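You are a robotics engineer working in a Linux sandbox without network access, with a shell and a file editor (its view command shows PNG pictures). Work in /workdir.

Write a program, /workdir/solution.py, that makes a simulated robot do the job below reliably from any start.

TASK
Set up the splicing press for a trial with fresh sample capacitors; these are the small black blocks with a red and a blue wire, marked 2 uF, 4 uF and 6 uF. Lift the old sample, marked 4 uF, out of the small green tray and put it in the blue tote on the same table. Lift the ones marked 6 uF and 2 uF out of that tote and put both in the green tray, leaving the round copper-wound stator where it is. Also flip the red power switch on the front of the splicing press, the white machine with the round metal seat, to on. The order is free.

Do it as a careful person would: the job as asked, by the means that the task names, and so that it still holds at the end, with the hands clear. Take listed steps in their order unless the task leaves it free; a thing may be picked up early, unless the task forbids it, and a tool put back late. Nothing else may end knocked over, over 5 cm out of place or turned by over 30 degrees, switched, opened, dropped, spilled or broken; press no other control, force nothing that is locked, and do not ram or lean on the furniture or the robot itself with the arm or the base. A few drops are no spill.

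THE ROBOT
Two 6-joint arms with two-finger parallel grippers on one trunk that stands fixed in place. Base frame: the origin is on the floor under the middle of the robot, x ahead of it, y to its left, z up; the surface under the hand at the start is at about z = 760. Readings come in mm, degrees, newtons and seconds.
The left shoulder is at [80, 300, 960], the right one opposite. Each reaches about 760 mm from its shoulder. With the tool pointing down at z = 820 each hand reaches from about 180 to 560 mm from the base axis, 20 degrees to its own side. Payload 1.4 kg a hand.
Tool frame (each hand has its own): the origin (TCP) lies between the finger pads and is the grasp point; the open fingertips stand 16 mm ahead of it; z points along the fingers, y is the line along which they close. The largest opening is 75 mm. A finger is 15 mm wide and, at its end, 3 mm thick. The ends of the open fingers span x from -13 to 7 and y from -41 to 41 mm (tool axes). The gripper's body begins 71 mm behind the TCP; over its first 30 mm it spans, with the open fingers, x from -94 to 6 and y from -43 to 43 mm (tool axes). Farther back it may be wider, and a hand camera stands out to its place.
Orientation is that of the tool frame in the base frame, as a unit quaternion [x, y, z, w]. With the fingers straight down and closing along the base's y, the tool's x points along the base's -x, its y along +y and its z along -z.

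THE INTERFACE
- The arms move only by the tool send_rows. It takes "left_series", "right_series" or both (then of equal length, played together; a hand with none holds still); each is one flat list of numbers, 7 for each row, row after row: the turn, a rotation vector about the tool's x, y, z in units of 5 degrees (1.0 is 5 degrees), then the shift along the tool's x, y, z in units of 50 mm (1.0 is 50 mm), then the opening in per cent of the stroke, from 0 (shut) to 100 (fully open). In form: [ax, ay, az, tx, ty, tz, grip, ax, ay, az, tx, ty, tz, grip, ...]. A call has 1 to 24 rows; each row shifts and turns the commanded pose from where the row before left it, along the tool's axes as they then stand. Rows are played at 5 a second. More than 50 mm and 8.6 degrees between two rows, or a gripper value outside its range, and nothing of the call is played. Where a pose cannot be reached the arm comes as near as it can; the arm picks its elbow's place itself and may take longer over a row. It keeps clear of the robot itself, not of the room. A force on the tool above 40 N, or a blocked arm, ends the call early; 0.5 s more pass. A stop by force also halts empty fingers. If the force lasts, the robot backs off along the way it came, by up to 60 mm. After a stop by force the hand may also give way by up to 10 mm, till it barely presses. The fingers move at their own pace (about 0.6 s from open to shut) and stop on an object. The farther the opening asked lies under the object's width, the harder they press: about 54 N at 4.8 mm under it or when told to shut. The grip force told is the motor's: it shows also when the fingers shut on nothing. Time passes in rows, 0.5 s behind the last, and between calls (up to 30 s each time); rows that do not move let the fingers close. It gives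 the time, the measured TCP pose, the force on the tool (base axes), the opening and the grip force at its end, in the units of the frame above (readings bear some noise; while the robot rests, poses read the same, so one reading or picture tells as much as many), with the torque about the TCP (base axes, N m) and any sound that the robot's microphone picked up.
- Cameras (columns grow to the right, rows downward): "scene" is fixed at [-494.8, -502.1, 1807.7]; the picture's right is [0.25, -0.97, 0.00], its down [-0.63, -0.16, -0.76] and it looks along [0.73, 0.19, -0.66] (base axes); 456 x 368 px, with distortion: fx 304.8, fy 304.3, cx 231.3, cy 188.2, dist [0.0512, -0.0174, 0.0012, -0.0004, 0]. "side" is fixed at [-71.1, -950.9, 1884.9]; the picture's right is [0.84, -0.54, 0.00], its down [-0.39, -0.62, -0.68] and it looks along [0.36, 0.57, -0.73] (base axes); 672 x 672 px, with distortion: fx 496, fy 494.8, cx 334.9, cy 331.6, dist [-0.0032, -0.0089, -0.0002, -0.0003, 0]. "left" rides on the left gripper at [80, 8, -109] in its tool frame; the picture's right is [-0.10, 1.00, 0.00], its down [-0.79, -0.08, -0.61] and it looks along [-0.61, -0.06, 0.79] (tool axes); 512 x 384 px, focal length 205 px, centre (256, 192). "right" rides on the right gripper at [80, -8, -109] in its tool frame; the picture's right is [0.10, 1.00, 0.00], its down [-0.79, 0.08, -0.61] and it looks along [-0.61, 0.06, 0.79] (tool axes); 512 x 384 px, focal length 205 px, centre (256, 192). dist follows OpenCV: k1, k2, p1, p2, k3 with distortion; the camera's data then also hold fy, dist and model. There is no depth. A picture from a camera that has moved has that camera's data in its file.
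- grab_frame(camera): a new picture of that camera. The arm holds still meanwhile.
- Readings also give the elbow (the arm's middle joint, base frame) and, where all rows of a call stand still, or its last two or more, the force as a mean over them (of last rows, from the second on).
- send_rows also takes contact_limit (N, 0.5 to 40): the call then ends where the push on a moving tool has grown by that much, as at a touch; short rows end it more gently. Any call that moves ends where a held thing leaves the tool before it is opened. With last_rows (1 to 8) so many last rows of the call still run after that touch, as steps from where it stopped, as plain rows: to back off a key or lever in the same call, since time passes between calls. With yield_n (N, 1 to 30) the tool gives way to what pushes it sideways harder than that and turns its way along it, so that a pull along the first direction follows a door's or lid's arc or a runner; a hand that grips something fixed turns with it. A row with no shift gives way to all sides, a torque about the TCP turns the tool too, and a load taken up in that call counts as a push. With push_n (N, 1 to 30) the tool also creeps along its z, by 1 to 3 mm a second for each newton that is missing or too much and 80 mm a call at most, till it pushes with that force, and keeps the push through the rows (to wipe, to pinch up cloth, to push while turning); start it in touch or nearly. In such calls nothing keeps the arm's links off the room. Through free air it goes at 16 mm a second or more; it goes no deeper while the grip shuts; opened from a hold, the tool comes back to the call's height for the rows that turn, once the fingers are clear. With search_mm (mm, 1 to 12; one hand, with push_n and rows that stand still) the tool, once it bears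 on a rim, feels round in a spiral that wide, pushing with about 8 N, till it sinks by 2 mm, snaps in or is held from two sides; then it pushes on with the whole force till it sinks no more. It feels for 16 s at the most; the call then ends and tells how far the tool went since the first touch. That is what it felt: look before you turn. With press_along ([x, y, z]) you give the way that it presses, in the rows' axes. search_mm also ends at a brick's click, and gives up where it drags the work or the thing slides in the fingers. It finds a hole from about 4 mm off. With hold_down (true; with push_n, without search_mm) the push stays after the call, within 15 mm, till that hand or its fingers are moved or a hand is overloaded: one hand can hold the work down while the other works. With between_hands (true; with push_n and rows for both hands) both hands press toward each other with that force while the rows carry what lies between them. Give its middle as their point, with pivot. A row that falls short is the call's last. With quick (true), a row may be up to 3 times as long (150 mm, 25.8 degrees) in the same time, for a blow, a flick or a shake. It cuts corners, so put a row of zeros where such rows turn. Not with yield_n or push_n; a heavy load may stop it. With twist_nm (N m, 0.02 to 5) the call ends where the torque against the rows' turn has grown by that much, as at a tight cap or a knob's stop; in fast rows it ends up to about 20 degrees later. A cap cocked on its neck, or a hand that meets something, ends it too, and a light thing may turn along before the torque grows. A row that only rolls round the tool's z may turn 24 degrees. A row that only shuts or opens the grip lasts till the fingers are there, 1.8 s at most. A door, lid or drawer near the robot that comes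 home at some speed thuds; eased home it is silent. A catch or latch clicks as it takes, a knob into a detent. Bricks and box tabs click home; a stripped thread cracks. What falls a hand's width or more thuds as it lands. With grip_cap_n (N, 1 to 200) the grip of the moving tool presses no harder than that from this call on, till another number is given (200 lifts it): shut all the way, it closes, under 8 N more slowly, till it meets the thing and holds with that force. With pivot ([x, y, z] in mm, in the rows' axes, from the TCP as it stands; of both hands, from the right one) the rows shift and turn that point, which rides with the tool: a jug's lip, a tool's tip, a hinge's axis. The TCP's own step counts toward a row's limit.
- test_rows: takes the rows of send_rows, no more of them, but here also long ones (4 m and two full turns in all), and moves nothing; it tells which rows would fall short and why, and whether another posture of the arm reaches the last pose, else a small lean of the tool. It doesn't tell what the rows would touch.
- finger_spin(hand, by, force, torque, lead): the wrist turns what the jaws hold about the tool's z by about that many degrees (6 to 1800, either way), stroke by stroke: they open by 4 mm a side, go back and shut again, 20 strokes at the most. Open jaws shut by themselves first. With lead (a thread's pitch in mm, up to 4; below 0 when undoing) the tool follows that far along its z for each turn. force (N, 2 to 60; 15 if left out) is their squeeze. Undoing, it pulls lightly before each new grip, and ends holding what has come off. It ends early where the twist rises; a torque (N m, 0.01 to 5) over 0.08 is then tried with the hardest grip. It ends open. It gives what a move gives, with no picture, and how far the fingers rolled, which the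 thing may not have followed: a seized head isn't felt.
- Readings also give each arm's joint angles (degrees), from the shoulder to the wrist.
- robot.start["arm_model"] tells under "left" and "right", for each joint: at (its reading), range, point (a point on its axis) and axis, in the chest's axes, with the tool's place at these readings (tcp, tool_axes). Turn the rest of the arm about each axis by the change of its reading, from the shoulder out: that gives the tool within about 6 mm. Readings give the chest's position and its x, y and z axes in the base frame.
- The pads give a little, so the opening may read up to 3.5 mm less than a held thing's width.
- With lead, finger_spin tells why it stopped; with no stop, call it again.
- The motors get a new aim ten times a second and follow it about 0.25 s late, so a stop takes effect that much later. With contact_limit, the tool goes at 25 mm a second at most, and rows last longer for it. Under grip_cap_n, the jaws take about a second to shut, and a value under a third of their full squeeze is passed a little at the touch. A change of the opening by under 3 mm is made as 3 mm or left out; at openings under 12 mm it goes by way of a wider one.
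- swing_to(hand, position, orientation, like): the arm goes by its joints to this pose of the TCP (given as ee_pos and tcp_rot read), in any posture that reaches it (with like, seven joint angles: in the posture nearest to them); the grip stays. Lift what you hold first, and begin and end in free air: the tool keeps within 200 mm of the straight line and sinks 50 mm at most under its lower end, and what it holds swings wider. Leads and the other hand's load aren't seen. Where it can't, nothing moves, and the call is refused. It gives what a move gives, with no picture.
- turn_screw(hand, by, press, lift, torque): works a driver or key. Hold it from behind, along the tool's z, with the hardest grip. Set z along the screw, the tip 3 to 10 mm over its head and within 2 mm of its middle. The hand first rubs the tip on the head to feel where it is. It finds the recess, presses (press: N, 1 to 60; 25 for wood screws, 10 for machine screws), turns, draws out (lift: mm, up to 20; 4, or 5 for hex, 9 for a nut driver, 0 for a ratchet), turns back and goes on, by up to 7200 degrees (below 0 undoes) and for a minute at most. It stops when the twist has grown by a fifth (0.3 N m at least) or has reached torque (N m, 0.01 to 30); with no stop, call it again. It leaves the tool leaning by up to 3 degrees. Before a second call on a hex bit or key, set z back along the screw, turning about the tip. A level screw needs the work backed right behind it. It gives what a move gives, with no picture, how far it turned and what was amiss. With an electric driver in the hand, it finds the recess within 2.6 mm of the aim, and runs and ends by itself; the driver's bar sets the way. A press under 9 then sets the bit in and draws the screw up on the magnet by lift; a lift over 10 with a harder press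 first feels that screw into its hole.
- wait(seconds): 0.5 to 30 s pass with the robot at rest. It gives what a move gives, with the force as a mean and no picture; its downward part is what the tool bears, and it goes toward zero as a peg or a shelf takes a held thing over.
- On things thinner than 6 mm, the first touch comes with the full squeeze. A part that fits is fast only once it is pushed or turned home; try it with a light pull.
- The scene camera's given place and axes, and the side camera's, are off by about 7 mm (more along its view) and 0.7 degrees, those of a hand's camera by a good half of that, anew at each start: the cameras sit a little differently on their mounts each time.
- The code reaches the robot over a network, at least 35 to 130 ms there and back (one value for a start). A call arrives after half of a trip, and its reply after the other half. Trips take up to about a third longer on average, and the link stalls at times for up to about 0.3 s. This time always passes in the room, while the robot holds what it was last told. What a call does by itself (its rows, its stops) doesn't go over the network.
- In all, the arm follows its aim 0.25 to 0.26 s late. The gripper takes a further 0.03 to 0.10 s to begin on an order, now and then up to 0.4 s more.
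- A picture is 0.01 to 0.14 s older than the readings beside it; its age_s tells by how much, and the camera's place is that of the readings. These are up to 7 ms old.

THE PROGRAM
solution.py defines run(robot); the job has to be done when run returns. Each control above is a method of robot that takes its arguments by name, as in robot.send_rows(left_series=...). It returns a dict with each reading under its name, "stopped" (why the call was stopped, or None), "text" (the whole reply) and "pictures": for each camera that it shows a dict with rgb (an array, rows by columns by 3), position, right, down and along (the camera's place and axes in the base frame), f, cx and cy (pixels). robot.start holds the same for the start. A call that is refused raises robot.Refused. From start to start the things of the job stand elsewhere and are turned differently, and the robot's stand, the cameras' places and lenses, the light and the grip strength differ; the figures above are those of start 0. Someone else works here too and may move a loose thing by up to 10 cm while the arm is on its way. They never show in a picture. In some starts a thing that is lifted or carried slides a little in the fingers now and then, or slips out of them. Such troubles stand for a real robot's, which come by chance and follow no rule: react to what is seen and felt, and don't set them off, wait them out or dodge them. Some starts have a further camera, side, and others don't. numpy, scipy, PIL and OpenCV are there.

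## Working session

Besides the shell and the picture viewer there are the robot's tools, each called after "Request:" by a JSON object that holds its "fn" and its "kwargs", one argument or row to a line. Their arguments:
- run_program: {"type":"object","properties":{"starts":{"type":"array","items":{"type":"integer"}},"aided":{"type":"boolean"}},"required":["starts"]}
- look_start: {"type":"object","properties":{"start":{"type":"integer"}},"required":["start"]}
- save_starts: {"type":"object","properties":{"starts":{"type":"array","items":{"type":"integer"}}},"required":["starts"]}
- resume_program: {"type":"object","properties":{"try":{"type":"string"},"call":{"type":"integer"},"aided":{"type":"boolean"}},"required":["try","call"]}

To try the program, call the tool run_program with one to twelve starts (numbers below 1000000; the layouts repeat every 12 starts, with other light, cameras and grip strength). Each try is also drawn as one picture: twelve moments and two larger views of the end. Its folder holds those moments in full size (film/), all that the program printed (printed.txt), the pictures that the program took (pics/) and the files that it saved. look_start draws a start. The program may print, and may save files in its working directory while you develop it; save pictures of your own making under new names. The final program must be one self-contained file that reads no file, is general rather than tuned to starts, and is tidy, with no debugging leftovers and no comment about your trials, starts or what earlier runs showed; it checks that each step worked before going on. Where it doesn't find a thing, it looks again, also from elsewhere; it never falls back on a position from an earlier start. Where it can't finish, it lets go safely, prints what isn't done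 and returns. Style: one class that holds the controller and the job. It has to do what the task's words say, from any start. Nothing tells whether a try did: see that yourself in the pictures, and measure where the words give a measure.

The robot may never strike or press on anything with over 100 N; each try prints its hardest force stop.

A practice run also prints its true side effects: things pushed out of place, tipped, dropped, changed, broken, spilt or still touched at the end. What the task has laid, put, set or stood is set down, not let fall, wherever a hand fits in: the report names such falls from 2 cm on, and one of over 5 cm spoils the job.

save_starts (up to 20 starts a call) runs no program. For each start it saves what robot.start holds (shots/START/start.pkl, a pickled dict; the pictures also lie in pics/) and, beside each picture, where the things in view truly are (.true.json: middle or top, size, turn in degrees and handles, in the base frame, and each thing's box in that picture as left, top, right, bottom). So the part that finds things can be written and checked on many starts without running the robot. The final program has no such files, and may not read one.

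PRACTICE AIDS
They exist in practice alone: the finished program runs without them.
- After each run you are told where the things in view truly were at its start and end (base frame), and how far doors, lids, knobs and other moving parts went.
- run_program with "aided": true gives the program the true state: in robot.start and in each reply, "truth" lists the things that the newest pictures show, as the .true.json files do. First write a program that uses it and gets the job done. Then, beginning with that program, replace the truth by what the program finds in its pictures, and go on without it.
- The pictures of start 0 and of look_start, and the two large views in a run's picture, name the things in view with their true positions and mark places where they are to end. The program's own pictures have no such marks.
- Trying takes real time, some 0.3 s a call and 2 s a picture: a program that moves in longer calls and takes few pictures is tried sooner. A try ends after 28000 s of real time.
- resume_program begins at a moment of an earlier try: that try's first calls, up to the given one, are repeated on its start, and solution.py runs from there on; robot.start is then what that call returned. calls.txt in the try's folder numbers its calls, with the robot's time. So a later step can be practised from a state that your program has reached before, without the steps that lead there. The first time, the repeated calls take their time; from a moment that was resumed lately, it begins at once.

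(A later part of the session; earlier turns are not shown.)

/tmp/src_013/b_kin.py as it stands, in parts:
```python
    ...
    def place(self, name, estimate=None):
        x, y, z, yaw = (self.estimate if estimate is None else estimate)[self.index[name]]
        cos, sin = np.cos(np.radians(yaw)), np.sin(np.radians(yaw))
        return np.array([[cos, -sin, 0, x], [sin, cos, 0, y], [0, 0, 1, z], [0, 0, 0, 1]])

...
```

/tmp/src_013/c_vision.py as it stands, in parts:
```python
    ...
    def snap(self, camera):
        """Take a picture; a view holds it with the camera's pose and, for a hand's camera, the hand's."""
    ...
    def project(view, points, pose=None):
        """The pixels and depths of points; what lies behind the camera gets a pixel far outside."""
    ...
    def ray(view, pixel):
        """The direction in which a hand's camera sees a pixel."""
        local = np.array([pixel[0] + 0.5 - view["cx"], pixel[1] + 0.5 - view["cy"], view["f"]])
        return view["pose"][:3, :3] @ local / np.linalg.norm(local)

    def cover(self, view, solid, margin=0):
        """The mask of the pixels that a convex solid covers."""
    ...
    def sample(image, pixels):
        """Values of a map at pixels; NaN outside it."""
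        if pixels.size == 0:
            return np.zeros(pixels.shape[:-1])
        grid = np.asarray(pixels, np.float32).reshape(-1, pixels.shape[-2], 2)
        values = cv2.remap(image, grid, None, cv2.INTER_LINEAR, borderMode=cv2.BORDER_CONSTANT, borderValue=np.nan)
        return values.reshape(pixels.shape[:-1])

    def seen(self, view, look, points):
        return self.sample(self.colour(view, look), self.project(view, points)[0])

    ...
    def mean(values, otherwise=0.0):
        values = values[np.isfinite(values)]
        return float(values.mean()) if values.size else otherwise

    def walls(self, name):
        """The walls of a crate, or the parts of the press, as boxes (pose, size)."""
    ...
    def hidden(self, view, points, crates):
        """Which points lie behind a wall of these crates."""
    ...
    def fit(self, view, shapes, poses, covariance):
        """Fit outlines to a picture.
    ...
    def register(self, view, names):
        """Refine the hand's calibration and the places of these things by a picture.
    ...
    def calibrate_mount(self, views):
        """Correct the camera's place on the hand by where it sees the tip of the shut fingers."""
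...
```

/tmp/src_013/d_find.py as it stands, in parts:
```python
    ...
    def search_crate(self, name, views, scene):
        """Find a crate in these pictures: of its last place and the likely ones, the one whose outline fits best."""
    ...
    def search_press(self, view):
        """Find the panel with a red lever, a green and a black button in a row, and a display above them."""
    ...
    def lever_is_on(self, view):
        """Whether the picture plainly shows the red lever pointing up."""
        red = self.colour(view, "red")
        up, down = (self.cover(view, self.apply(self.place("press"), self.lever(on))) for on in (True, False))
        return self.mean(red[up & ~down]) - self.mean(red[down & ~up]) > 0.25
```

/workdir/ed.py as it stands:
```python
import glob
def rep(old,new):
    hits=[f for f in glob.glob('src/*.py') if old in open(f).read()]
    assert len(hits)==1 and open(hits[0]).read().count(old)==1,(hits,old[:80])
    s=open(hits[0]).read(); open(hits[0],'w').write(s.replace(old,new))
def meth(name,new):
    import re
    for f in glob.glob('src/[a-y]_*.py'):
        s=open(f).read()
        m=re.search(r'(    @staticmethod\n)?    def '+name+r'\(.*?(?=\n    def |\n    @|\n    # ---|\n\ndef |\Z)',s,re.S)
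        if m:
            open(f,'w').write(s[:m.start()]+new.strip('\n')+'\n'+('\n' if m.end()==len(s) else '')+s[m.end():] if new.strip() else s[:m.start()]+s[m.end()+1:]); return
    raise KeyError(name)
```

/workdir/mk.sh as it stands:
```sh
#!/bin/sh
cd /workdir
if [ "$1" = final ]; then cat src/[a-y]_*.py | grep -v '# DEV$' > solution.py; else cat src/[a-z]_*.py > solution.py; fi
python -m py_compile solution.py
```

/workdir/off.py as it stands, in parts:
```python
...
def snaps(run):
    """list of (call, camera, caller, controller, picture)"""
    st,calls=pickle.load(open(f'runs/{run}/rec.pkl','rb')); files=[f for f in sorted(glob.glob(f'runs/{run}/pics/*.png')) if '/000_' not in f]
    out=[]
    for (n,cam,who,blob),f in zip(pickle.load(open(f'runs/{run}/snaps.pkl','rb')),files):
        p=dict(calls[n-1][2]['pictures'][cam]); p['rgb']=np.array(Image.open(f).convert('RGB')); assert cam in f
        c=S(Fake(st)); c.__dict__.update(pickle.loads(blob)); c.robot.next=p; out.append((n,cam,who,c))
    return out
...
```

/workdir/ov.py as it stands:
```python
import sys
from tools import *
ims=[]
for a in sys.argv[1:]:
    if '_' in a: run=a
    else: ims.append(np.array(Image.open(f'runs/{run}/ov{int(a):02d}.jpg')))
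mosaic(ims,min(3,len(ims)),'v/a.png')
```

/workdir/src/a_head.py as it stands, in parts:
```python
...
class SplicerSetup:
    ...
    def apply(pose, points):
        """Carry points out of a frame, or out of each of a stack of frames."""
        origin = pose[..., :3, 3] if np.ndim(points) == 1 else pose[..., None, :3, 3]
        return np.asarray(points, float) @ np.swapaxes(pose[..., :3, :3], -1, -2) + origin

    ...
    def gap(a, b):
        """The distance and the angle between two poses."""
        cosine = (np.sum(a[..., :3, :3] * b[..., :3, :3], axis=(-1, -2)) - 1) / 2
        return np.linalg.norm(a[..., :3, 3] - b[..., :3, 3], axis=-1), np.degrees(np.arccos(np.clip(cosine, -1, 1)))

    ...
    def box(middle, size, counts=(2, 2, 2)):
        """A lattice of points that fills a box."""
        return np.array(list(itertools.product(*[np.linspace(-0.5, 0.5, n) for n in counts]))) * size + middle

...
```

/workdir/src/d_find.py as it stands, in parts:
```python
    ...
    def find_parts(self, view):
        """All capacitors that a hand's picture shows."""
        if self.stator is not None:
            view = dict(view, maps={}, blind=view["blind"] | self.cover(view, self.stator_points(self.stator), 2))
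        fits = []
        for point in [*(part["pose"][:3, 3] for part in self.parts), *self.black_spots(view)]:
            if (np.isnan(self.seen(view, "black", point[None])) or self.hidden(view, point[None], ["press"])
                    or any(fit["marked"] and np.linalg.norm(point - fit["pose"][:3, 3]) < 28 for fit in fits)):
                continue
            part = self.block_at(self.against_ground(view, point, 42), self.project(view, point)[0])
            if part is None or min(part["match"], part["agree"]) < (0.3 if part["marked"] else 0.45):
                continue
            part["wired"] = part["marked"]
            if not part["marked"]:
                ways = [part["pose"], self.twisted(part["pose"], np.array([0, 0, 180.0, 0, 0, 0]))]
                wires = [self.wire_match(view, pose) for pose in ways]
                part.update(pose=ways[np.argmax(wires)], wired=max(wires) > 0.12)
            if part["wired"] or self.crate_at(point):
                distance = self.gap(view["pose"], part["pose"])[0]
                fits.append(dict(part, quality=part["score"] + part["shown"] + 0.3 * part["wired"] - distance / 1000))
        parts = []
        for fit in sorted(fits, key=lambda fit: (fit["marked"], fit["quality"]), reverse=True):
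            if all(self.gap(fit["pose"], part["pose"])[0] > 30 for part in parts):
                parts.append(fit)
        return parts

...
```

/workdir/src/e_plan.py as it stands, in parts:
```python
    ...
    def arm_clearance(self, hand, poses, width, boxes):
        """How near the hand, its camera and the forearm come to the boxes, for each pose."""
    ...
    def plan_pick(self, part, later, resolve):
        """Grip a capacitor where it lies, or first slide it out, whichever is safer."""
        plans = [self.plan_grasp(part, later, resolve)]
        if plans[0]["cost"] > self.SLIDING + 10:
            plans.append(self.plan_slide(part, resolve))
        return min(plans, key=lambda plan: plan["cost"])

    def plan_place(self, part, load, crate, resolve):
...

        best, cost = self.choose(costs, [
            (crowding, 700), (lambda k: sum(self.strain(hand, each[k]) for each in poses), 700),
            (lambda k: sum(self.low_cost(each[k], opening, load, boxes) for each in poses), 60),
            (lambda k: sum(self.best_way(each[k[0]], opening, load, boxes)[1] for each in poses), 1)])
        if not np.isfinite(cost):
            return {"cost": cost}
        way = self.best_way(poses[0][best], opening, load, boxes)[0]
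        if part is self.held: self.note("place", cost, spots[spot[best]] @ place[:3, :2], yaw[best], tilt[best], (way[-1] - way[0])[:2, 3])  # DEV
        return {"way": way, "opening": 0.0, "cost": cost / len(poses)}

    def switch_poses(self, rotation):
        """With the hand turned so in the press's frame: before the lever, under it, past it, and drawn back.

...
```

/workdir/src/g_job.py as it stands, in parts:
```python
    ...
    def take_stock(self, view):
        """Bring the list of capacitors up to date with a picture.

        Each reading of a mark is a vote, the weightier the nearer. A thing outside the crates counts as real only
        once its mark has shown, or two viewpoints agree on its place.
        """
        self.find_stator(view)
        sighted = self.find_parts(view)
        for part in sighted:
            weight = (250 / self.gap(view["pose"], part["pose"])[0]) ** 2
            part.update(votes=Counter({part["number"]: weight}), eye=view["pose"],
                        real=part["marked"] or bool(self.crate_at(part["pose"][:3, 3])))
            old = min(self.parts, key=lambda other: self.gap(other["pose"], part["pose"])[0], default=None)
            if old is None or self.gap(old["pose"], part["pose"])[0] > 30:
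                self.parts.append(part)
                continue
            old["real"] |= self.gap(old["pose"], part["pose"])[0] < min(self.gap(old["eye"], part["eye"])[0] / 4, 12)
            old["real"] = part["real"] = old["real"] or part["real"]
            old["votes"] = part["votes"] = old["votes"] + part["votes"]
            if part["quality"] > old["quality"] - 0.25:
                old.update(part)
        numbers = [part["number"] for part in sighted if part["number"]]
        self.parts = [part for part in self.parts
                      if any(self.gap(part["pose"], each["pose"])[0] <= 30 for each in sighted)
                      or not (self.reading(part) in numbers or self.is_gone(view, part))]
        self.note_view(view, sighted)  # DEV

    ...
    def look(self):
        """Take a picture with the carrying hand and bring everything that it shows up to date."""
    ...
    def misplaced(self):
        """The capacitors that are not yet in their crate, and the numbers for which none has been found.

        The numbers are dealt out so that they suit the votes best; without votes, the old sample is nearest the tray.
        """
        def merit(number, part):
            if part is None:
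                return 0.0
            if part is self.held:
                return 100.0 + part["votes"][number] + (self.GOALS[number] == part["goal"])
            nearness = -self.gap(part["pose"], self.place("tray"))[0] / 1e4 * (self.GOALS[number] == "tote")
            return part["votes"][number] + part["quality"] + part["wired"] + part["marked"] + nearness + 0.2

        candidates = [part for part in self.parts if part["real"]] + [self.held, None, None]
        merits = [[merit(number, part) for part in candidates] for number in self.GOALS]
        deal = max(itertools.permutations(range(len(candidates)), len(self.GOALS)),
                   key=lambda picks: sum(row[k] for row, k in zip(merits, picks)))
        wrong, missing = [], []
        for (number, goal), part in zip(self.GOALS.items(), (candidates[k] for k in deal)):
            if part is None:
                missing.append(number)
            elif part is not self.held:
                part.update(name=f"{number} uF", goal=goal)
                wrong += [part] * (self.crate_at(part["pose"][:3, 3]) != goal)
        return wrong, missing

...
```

```bash
cd /workdir && cat > t23.py <<'E'
from off import *
import sys
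# jump of the hand's place relative to tray and press at the first near look
for d in sorted(sum([glob.glob('runs/%s_start*'%k) for k in sys.argv[1:]],[])):
    n,cam,who,c=[s for s in snaps(d[5:]) if s[2]=='look'][0]
    v=c.snap(cam)
    rel=lambda:[(np.linalg.inv(c.place(k))@v['tool']) for k in('tray','press')]
    cl=lambda:c.arm_clearance('right',v['tool'],0.0,c.walls('press'))
    a,ca=rel(),cl(); m=c.register(v,['tray']); b,cb=rel(),cl()
    print(d[5:],m,(b[0]-a[0])[:3,3],'%.1f'%c.gap(a[0],b[0])[1],(b[1]-a[1])[:3,3],'clear %.0f %.0f'%(ca,cb))
E
python t23.py 013 014 015
```

```text
013_start300 [] [-9.3 -2.7 -0. ] 1.7 [-2.3  9.3 -0.2] clear 43 40
013_start301 [] [-5.   2.5 -7.7] 1.2 [ 2.7  5.  -7.8] clear 34 36
013_start302 [] [  1.5   0.9 -12.9] 1.2 [  0.9  -1.5 -12.9] clear 43 43
013_start304 [] [ -2.2  -2.2 -10.1] 0.7 [ -2.2   2.2 -10.1] clear 43 43
013_start305 [] [ -1.2  -1.3 -10.5] 0.5 [ -1.2   1.3 -10.5] clear 43 43
013_start306 [] [ 1.2  1.3 -9.6] 0.8 [ 1.  -1.3 -9.3] clear 43 43
013_start307 [] [ 0.9 -1.7 -8. ] 0.4 [-1.9 -1.  -7.9] clear 43 43
013_start308 [] [ 0.4  3.8 -7.5] 1.1 [ 3.7 -0.4 -7.4] clear 43 43
013_start309 [] [ 2.1  0.8 -3.3] 0.5 [ 0.4 -2.2 -3. ] clear 27 28
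013_start310 [] [-2.6 -2.3 -5.7] 0.9 [-2.4  2.6 -5.6] clear 43 43
013_start311 [] [ -5.1   3.8 -10.3] 0.6 [  3.8   5.  -10.3] clear 43 43
013_start313 [] [-2.9  2.9 -9.7] 0.7 [ 3.   2.9 -9.8] clear 43 43
014_start300 [] [-9.6 -2.5  0.9] 2.4 [-2.1  9.6  0.7] clear 36 33
014_start304 [] [ -1.8  -3.2 -10.6] 0.7 [ -3.2   1.8 -10.6] clear 43 43
014_start305 [] [-0.3 -1.5 -9.2] 0.5 [-1.4  0.4 -9.3] clear 43 43
014_start309 [] [ 1.   4.4 -1.2] 0.6 [ 3.9 -1.2 -1. ] clear 35 38
015_start400 [] [  0.3  -0.3 -11.5] 0.7 [ -0.3  -0.3 -11.5] clear 43 43
015_start401 [] [-1.8  0.2 -6.1] 0.6 [ 0.2  1.8 -6. ] clear 43 43
015_start402 [] [ 3.   0.9 -7.8] 1.0 [ 0.5 -3.1 -7.6] clear 43 43
015_start403 [] [ 0.6 -2.7 -5.9] 0.4 [-3.  -0.8 -5.7] clear 43 43
015_start404 [] [-0.8  1.1 -8.5] 0.7 [ 1.1  0.8 -8.6] clear 43 43
015_start405 [] [ 2.6  6.8 -8.1] 2.3 [ 6.4 -2.6 -7.8] clear 43 43
015_start406 [] [-0.4 -1.4 -6.4] 0.8 [-1.5  0.4 -6.3] clear 43 43
015_start407 [] [-2.6 -0.1 -6.7] 0.5 [-0.1  2.6 -6.6] clear 43 43
015_start408 [] [-6.8  2.   1.9] 1.6 [2.3 6.7 1.7] clear 35 35
015_start409 [] [-6.8  4.9 -8.6] 2.1 [ 5.   6.8 -8.7] clear 43 43
015_start410 [] [  8.5   4.8 -18.7] 3.4 [  4.8  -8.6 -18.6] clear 43 43
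015_start412 [] [ 2.9 -0.6 -5. ] 0.9 [-0.7 -2.9 -5. ] clear 43 43
```

```bash
cd /workdir && cat > e.py <<'E'
from ed import *
meth('is_gone','''
    def is_gone(self, view, part, sighted):
        """Whether a capacitor's place is in plain sight, and empty but for the sighted ones."""
        points = self.apply(part["pose"], self.box((0, 0, 0), 0.7 * self.BLOCK, (3, 3, 3)))
        black, pixels = self.seen(view, "black", points), self.project(view, points)[0]
        if np.isnan(black).any() or self.hidden(view, points, self.CRATES).mean() > 0.2:
            return False
        for other in sighted:
            block = self.cover(view, self.apply(other["pose"], self.box((0, 0, 0), self.BLOCK)), 1)
            black[self.sample(block.astype(np.float32), pixels) > 0] = np.nan
        return np.isfinite(black).mean() > 0.3 and self.mean(black) < 0.2
''')
rep('self.is_gone(view, part))]','self.is_gone(view, part, sighted))]')
rep('''            if all(self.gap(fit["pose"], part["pose"])[0] > 30 for part in parts):
                parts.append(fit)''','''            sight = self.ray(view, self.project(view, fit["pose"][:3, 3])[0])
            offsets = [(part["pose"] - fit["pose"])[:3, 3] for part in parts]
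            if all(np.linalg.norm(offset) > 30 and np.linalg.norm(np.cross(offset, sight)) > 20 for offset in offsets):
                parts.append(fit)''')
E
python e.py && cat > t24.py <<'E'
from off import *
import sys
# replay looks: count of parts after take_stock, old vs new
for d in sorted(sum([glob.glob('runs/%s*'%k) for k in sys.argv[1:]],[])):
    L=snaps(d[5:]); a=b=''
    for i,(n,cam,who,c) in enumerate(L):
        if who!='look': continue
        a+=str(sum(p['real'] for p in c.parts)+bool(c.held))
        try: c.look()
        except c.Trouble: pass
        b+=str(sum(p['real'] for p in c.parts)+bool(c.held))
    print(d[5:],a,b)
E
python t24.py 015_start40 012_start206
```

```text
Traceback (most recent call last):
  File "/workdir/t24.py", line 9, in <module>
    try: c.look()
         ~~~~~~^^
  File "<string>", line 1287, in look
  File "<string>", line 1256, in take_stock
KeyError: 'votes'
```

```bash
cd /workdir && python t24.py 015_start40
```

```text
015_start400 3333333333333333333 3333333333333333333
015_start401 33333333333333333333 33333333333333333333
015_start402 333333333333333 333333333333333
015_start403 33344443333333333333 33444443333333333333
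015_start404 333333333333333333333333333 333333333333333333333333333
015_start405 333333333333333333333333 333333333333333333333333
015_start406 33333333333333333333 33333333333333333333
015_start407 3333333333333 3333333333333
015_start408 333333333333333333333333 333333333333333333333333
015_start409 344444444444443333333333333 344443443344433333333333333
```

```bash
cd /workdir && grep -v settle runs/015_start403/log.txt | grep "view\|part" | sed "s/{.*}//" | cut -c1-120 | sed -n '/#10$/,/#17$/p'; python ov.py 015_start403 11 13 14
```

```text
 43.2 view 32 right [ 600. -328.8 828.8]  #10
 43.2      part [ 595.5 -332.9 775.9] yaw 134 up 1.0 m0.79 a0.92 s1.00 q2.57 MW 4 True
 60.4 view 41 right [ 290.2 -662.2 932.4]  #11
 60.4      part [  84.5 -1033.1  773. ] yaw 123 up 1.0 m0.48 a0.45 s1.00 q1.65 MW None True
 64.0 view 44 right [ 289.1 -669.  828.9]  #12
 74.4 view 53 right [ 285.3 -666.8 925.1]  #13
 74.4      part [ 291.3 -661.8 776.3] yaw -69 up 1.0 m0.77 a0.94 s1.00 q2.49 MW 4 True
 82.9 view 56 right [ 342.1 -565.2 923.6]  #14
 82.9      part [ 338.3 -560.4 776.4] yaw 107 up 1.0 m0.70 a0.75 s1.00 q2.32 MW 6 True
 82.9      part [ 397.1 -708.6 776.2] yaw 104 up 1.0 m0.70 a0.69 s1.00 q2.24 MW 2 True
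 87.1 view 59 right [ 345.5 -559.5 833.8]  #15
 87.1      part [ 339.9 -558.7 775.7] yaw 106 up 1.0 m0.76 a0.92 s1.00 q2.53 MW 6 True
 87.1      part [ 401.2 -709.2 775.1] yaw 107 up 1.0 m0.71 a0.93 s1.00 q2.43 MW 2 True
103.5 view 73 right [ 264.9 -461.3 1056.2]  #16
103.5      part [ 396.9 -711.1 776.8] yaw 108 up 1.0 m0.83 a0.94 s1.00 q2.27 MW None True
103.5      part [ 294.3 -665.2 776.8] yaw -72 up 1.0 m0.74 a0.73 s1.00 q2.14 MW None True
103.5      part [ 320.7 -554.5 776.8] yaw 165 up 1.0 m0.77 a0.95 s0.75 q2.07 MW None True
103.5      part [ 452.2 -173.2 773.2] yaw 136 up 1.0 m0.50 a1.00 s0.52 q1.28 W None False
103.5      part [ 374.2 -247.5 772.8] yaw -46 up 1.0 m0.45 a0.67 s0.56 q1.21 W None False
103.5 view 73 right [ 171.6 -533.9 1054.9]  #17
```

View /workdir/v/a.png

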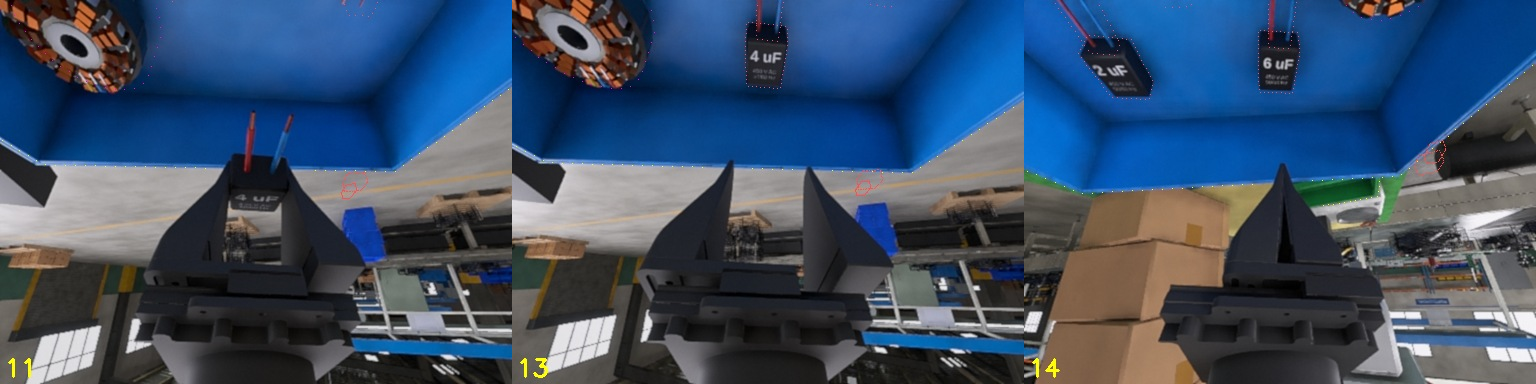

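```bash
cd /workdir && cat > e.py <<'E'
from ed import *
rep('''        The numbers are dealt out so that they suit the votes best; without votes, the old sample is nearest the tray.
''','''        The numbers are dealt out so that they suit the votes best. Without votes, each capacitor keeps the goal that
        it had, and the old sample is the one nearest the tray.
''')
rep('''            if part is self.held:
                return 100.0 + part["votes"][number] + (self.GOALS[number] == part["goal"])
            nearness = -self.gap(part["pose"], self.place("tray"))[0] / 1e4 * (self.GOALS[number] == "tote")
            return part["votes"][number] + part["quality"] + part["wired"] + part["marked"] + nearness + 0.2
''','''            goal, votes = self.GOALS[number], part["votes"][number]
            if part is self.held:
                return 100.0 + votes + (goal == part["goal"])
            hunch = 0.1 * (goal == part.get("goal")) - (goal == "tote") * self.gap(part["pose"], self.place("tray"))[0] / 1e4
            return votes + part["quality"] + part["wired"] + part["marked"] + hunch + 0.2
''')
E
python e.py && ./mk.sh && cat > t25.py <<'E'
from off import *
import sys,traceback,random
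random.seed(int(sys.argv[1])); rng=np.random.default_rng(int(sys.argv[1]))
runs=[d[5:] for d in glob.glob('runs/015*')]; pics=glob.glob('runs/01[345]*/pics/*right.png')
t0=time.time(); k=0
while time.time()-t0<240:
    L=[s for s in snaps(random.choice(runs)) if s[1]!='scene']
    for n,cam,who,c in random.sample(L,12):
        r=random.random()
        im=np.array(Image.open(random.choice(pics)).convert('RGB'))
        if r<.1: im[:]=random.choice([0,255,128])
        elif r<.15: im=rng.integers(0,255,im.shape).astype(np.uint8)
        c.robot.next['rgb']=im; k+=1
        try:
            v=c.snap(cam)
            if cam=='left': c.search_press(v); c.register(v,['press']); c.lever_is_on(v); c.calibrate_mount([v])
            elif c.mat is not None:
                c.register(v,c.CRATES); c.take_stock(v); w,m=c.misplaced()
                if who=='survey':
                    for nm in c.CRATES: c.search_crate(nm,[v],v)
                elif w and r>.8 and not c.held: c.plan_pick(w[0],{},0)
        except c.Trouble: pass
        except Exception: print(traceback.format_exc()[-500:])
print(k)
E
(python t25.py 1 2>&1 | tail -30) & (python t25.py 2 2>&1 | tail -30); wait
```

```text
648
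720
```

```bash
cd /workdir && cat mk.sh; cat src/b_kin.py; ./mk.sh final; awk 'length>120{print FILENAME":"FNR": "length}' solution.py | tr '\n' ' '; python - <<'E'
import re
s=open('solution.py').read()
for n in re.findall(r'^    ([A-Z_]+) =',s,re.M)+re.findall(r'^    def (\w+)',s,re.M):
    if len(re.findall(r'\b'+n+r'\b',s))<2: print('unused',n)
E
python -m pyflakes solution.py 2>&1 | head; wc solution.py; ./mk.sh
```

```text
#!/bin/sh
cd /workdir
if [ "$1" = final ]; then cat src/[a-y]_*.py | grep -v '# DEV$' > solution.py; else cat src/[a-z]_*.py > solution.py; fi
python -m py_compile solution.py
    # ---------------------------------------------------------------- the arms and their calibration

    def measure_links(self, hand):
        model = self.state["arm_model"][hand]
        point = np.array(model["point"]) + self.state["chest position"]
        tcp = np.array(model["tcp"]) + self.state["chest position"]
        tool = np.array(model["tool_axes"])
        forearm = point[4] - point[3]
        return {
            "foot": np.r_[point[0][:2], point[1][2]],
            "shoulder": np.linalg.norm((point[1] - point[0])[:2]),
            "upper": np.linalg.norm(point[3] - point[1]),
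            "fore": np.linalg.norm(forearm),
            "crook": model["at"][1] + model["at"][3] - np.degrees(np.arccos(forearm[2] / np.linalg.norm(forearm))),
            "wrist": abs((point[5] - point[4]) @ np.cross(model["axis"][4], model["axis"][5])),
            "tcp": np.array([(tcp - point[6]) @ tool[0], 0.0, (tcp - point[5]) @ tool[2]]),
            "range": np.array(model["range"])[[0, 1, 3, 4, 5, 6]],
            "sign": np.sign(model["axis"][0][2]),
        }

    def posture(self, hand, poses):
        """Inverse kinematics for a pose or a stack of poses."""
        link = self.links[hand]
        upper, fore = link["upper"], link["fore"]
        rotation = poses[..., :3, :3]
        wrist = self.apply(poses, -link["tcp"])
        east, north, rise = np.moveaxis(wrist - link["foot"], -1, 0)
        radius, heading = np.hypot(east, north), np.arctan2(north, east)
        out = np.stack([np.cos(heading), np.sin(heading), 0 * heading], -1)
        up = np.broadcast_to([0.0, 0.0, 1.0], out.shape)
        side = np.cross(up, out)
        local = np.stack([out, side, up], -2) @ rotation
        pitch = np.arctan2(local[..., 0, 2], local[..., 2, 2]) % (2 * np.pi)
        lean = -np.arcsin(np.clip(local[..., 1, 2], -1, 1))
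        roll = np.arctan2(local[..., 1, 0], local[..., 1, 1])
        across = radius - link["shoulder"] - link["wrist"] * np.sin(pitch)
        above = rise - link["wrist"] * np.cos(pitch)
        bend = np.arccos(np.clip((across ** 2 + above ** 2 - upper ** 2 - fore ** 2) / (2 * upper * fore), -1, 1))
        swing = np.arctan2(across, above) - np.arctan2(fore * np.sin(bend), upper + fore * np.cos(bend))
        angles = np.degrees(np.stack([link["sign"] * heading, swing, bend, pitch - swing - bend,
                                      link["sign"] * lean, link["sign"] * roll], -1))
        angles += (0, 0, link["crook"], -link["crook"], 90, 0)

        def slope(angle):
            return np.sin(angle)[..., None] * out + np.cos(angle)[..., None] * up

        shoulder = link["foot"] + link["shoulder"] * out
        points = [link["foot"] + 0 * out, shoulder, shoulder + upper * slope(swing),
                  wrist - link["wrist"] * slope(pitch), wrist, wrist]
        return {
            "angles": angles,
            "polar": np.stack([np.degrees(heading), radius, poses[..., 2, 3], *np.degrees([pitch, lean, roll])], -1),
            "margin": np.minimum(angles - link["range"][:, 0], link["range"][:, 1] - angles).min(-1),
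            "spare": np.sqrt(np.maximum((upper + fore - 4.0) ** 2 - above ** 2, 0)) - across,
            "points": np.stack(points, -2),
            "axes": np.stack([up, side, side, side, slope(pitch - np.pi / 2), rotation[..., 2]], -2),
            "out": out,
        }

    def polar_pose(self, hand, polar):
        """The pose with the wrist at this heading and radius, the TCP at this height, and this pitch, lean, roll."""
        polar = np.asarray(polar, float)
        link = self.links[hand]
        heading = self.turn("zx", polar[..., :2] * (1, 0))
        rotation = heading @ self.turn("YXZ", polar[..., 3:])
        position = link["foot"] + polar[..., 1:2] * heading[..., 0] + rotation @ link["tcp"]
        position[..., 2] = polar[..., 2]
        return self.frame(position, rotation)

    def joint_pose(self, hand, angles):
        """Forward kinematics, the inverse of posture; joints stay in their range, and the elbow stays bent."""
        link = self.links[hand]
        lack = np.maximum(self.LEAST_BEND + link["crook"] - angles[..., 2:3], 0)
        angles = np.clip(angles + lack * (0, -0.5, 1, -0.5, 0, 0), *(link["range"] + (0.5, -0.5)).T)
        heading, swing, bend, wrist, lean, roll = np.moveaxis(angles - (0, 0, link["crook"], -link["crook"], 90, 0), -1, 0)
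        slopes = np.radians(np.stack([swing, swing + bend, swing + bend + wrist], -1))
        lengths = (link["upper"], link["fore"], link["wrist"])
        pose = self.polar_pose(hand, np.stack([link["sign"] * heading, link["shoulder"] + np.sin(slopes) @ lengths,
                                               link["foot"][2] + np.cos(slopes) @ lengths, swing + bend + wrist,
                                               link["sign"] * lean, link["sign"] * roll], -1))
        pose[..., 2, 3] += pose[..., 2, :3] @ link["tcp"]
        return pose

    def error_basis(self, hand, read):
        """How the tool turns and shifts with each number of the calibration of joints, foot and play."""
        posture = self.posture(hand, read)
        axes, points, position = posture["axes"], posture["points"], read[..., None, :3, 3]
        eye = np.broadcast_to(np.eye(3), axes.shape[:-2] + (3, 3))
        joints = np.concatenate([axes, np.radians(np.cross(axes, position - points))], -1)
        sag = joints[..., 1:2, :] * posture["polar"][..., None, 1:2] / 400
        foot = np.concatenate([eye, np.radians(np.cross(eye, position - points[..., :1, :]))], -1)
        shift, spin = np.concatenate([0 * eye, eye], -1), np.concatenate([eye, 0 * eye], -1)
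        return np.concatenate([joints, sag, foot, shift, joints[..., 3:, :], spin, shift], -2)

    def arm_index(self, hand):
        return np.r_[self.index["joints", hand], self.index["foot", hand], self.index["play"]]

    def error(self, hand, read):
        return self.estimate[self.arm_index(hand)] @ self.error_basis(hand, read)

    def read_pose(self, hand):
        return self.frame(self.state[hand + "_ee_pos"], Rotation.from_quat(self.state[hand + "_tcp_rot"]).as_matrix())

    def pose(self, hand):
        read = self.read_pose(hand)
        return self.twisted(read, self.error(hand, read))

    def as_read(self, hand, poses):
        read = poses
        for _ in range(2):
            read = self.twisted(poses, -self.error(hand, read))
        return read

    def place(self, name, estimate=None):
        x, y, z, yaw = (self.estimate if estimate is None else estimate)[self.index[name]]
        cos, sin = np.cos(np.radians(yaw)), np.sin(np.radians(yaw))
        return np.array([[cos, -sin, 0, x], [sin, cos, 0, y], [0, 0, 1, z], [0, 0, 0, 1]])

    def restart(self, name, values):
        """Give part of the estimate new values, with their first spread."""
        index = self.index[name]
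        self.estimate[index] = values
        self.covariance[index, :] = self.covariance[:, index] = 0.0
        self.covariance[index, index] = np.square(self.SPREADS[name])

solution.py:255: 123 solution.py:568: 121 solution.py:611: 124 solution.py:743: 122 solution.py:868: 123 solution.py:963: 124 solution.py:990: 125 solution.py:997: 121 solution.py:1161: 121 solution.py:1197: 122 solution.py:1324: 125 solution.py:1511: 121 unused __init__
python3.13: No module named pyflakes
 1579 10227 89418 solution.py
```

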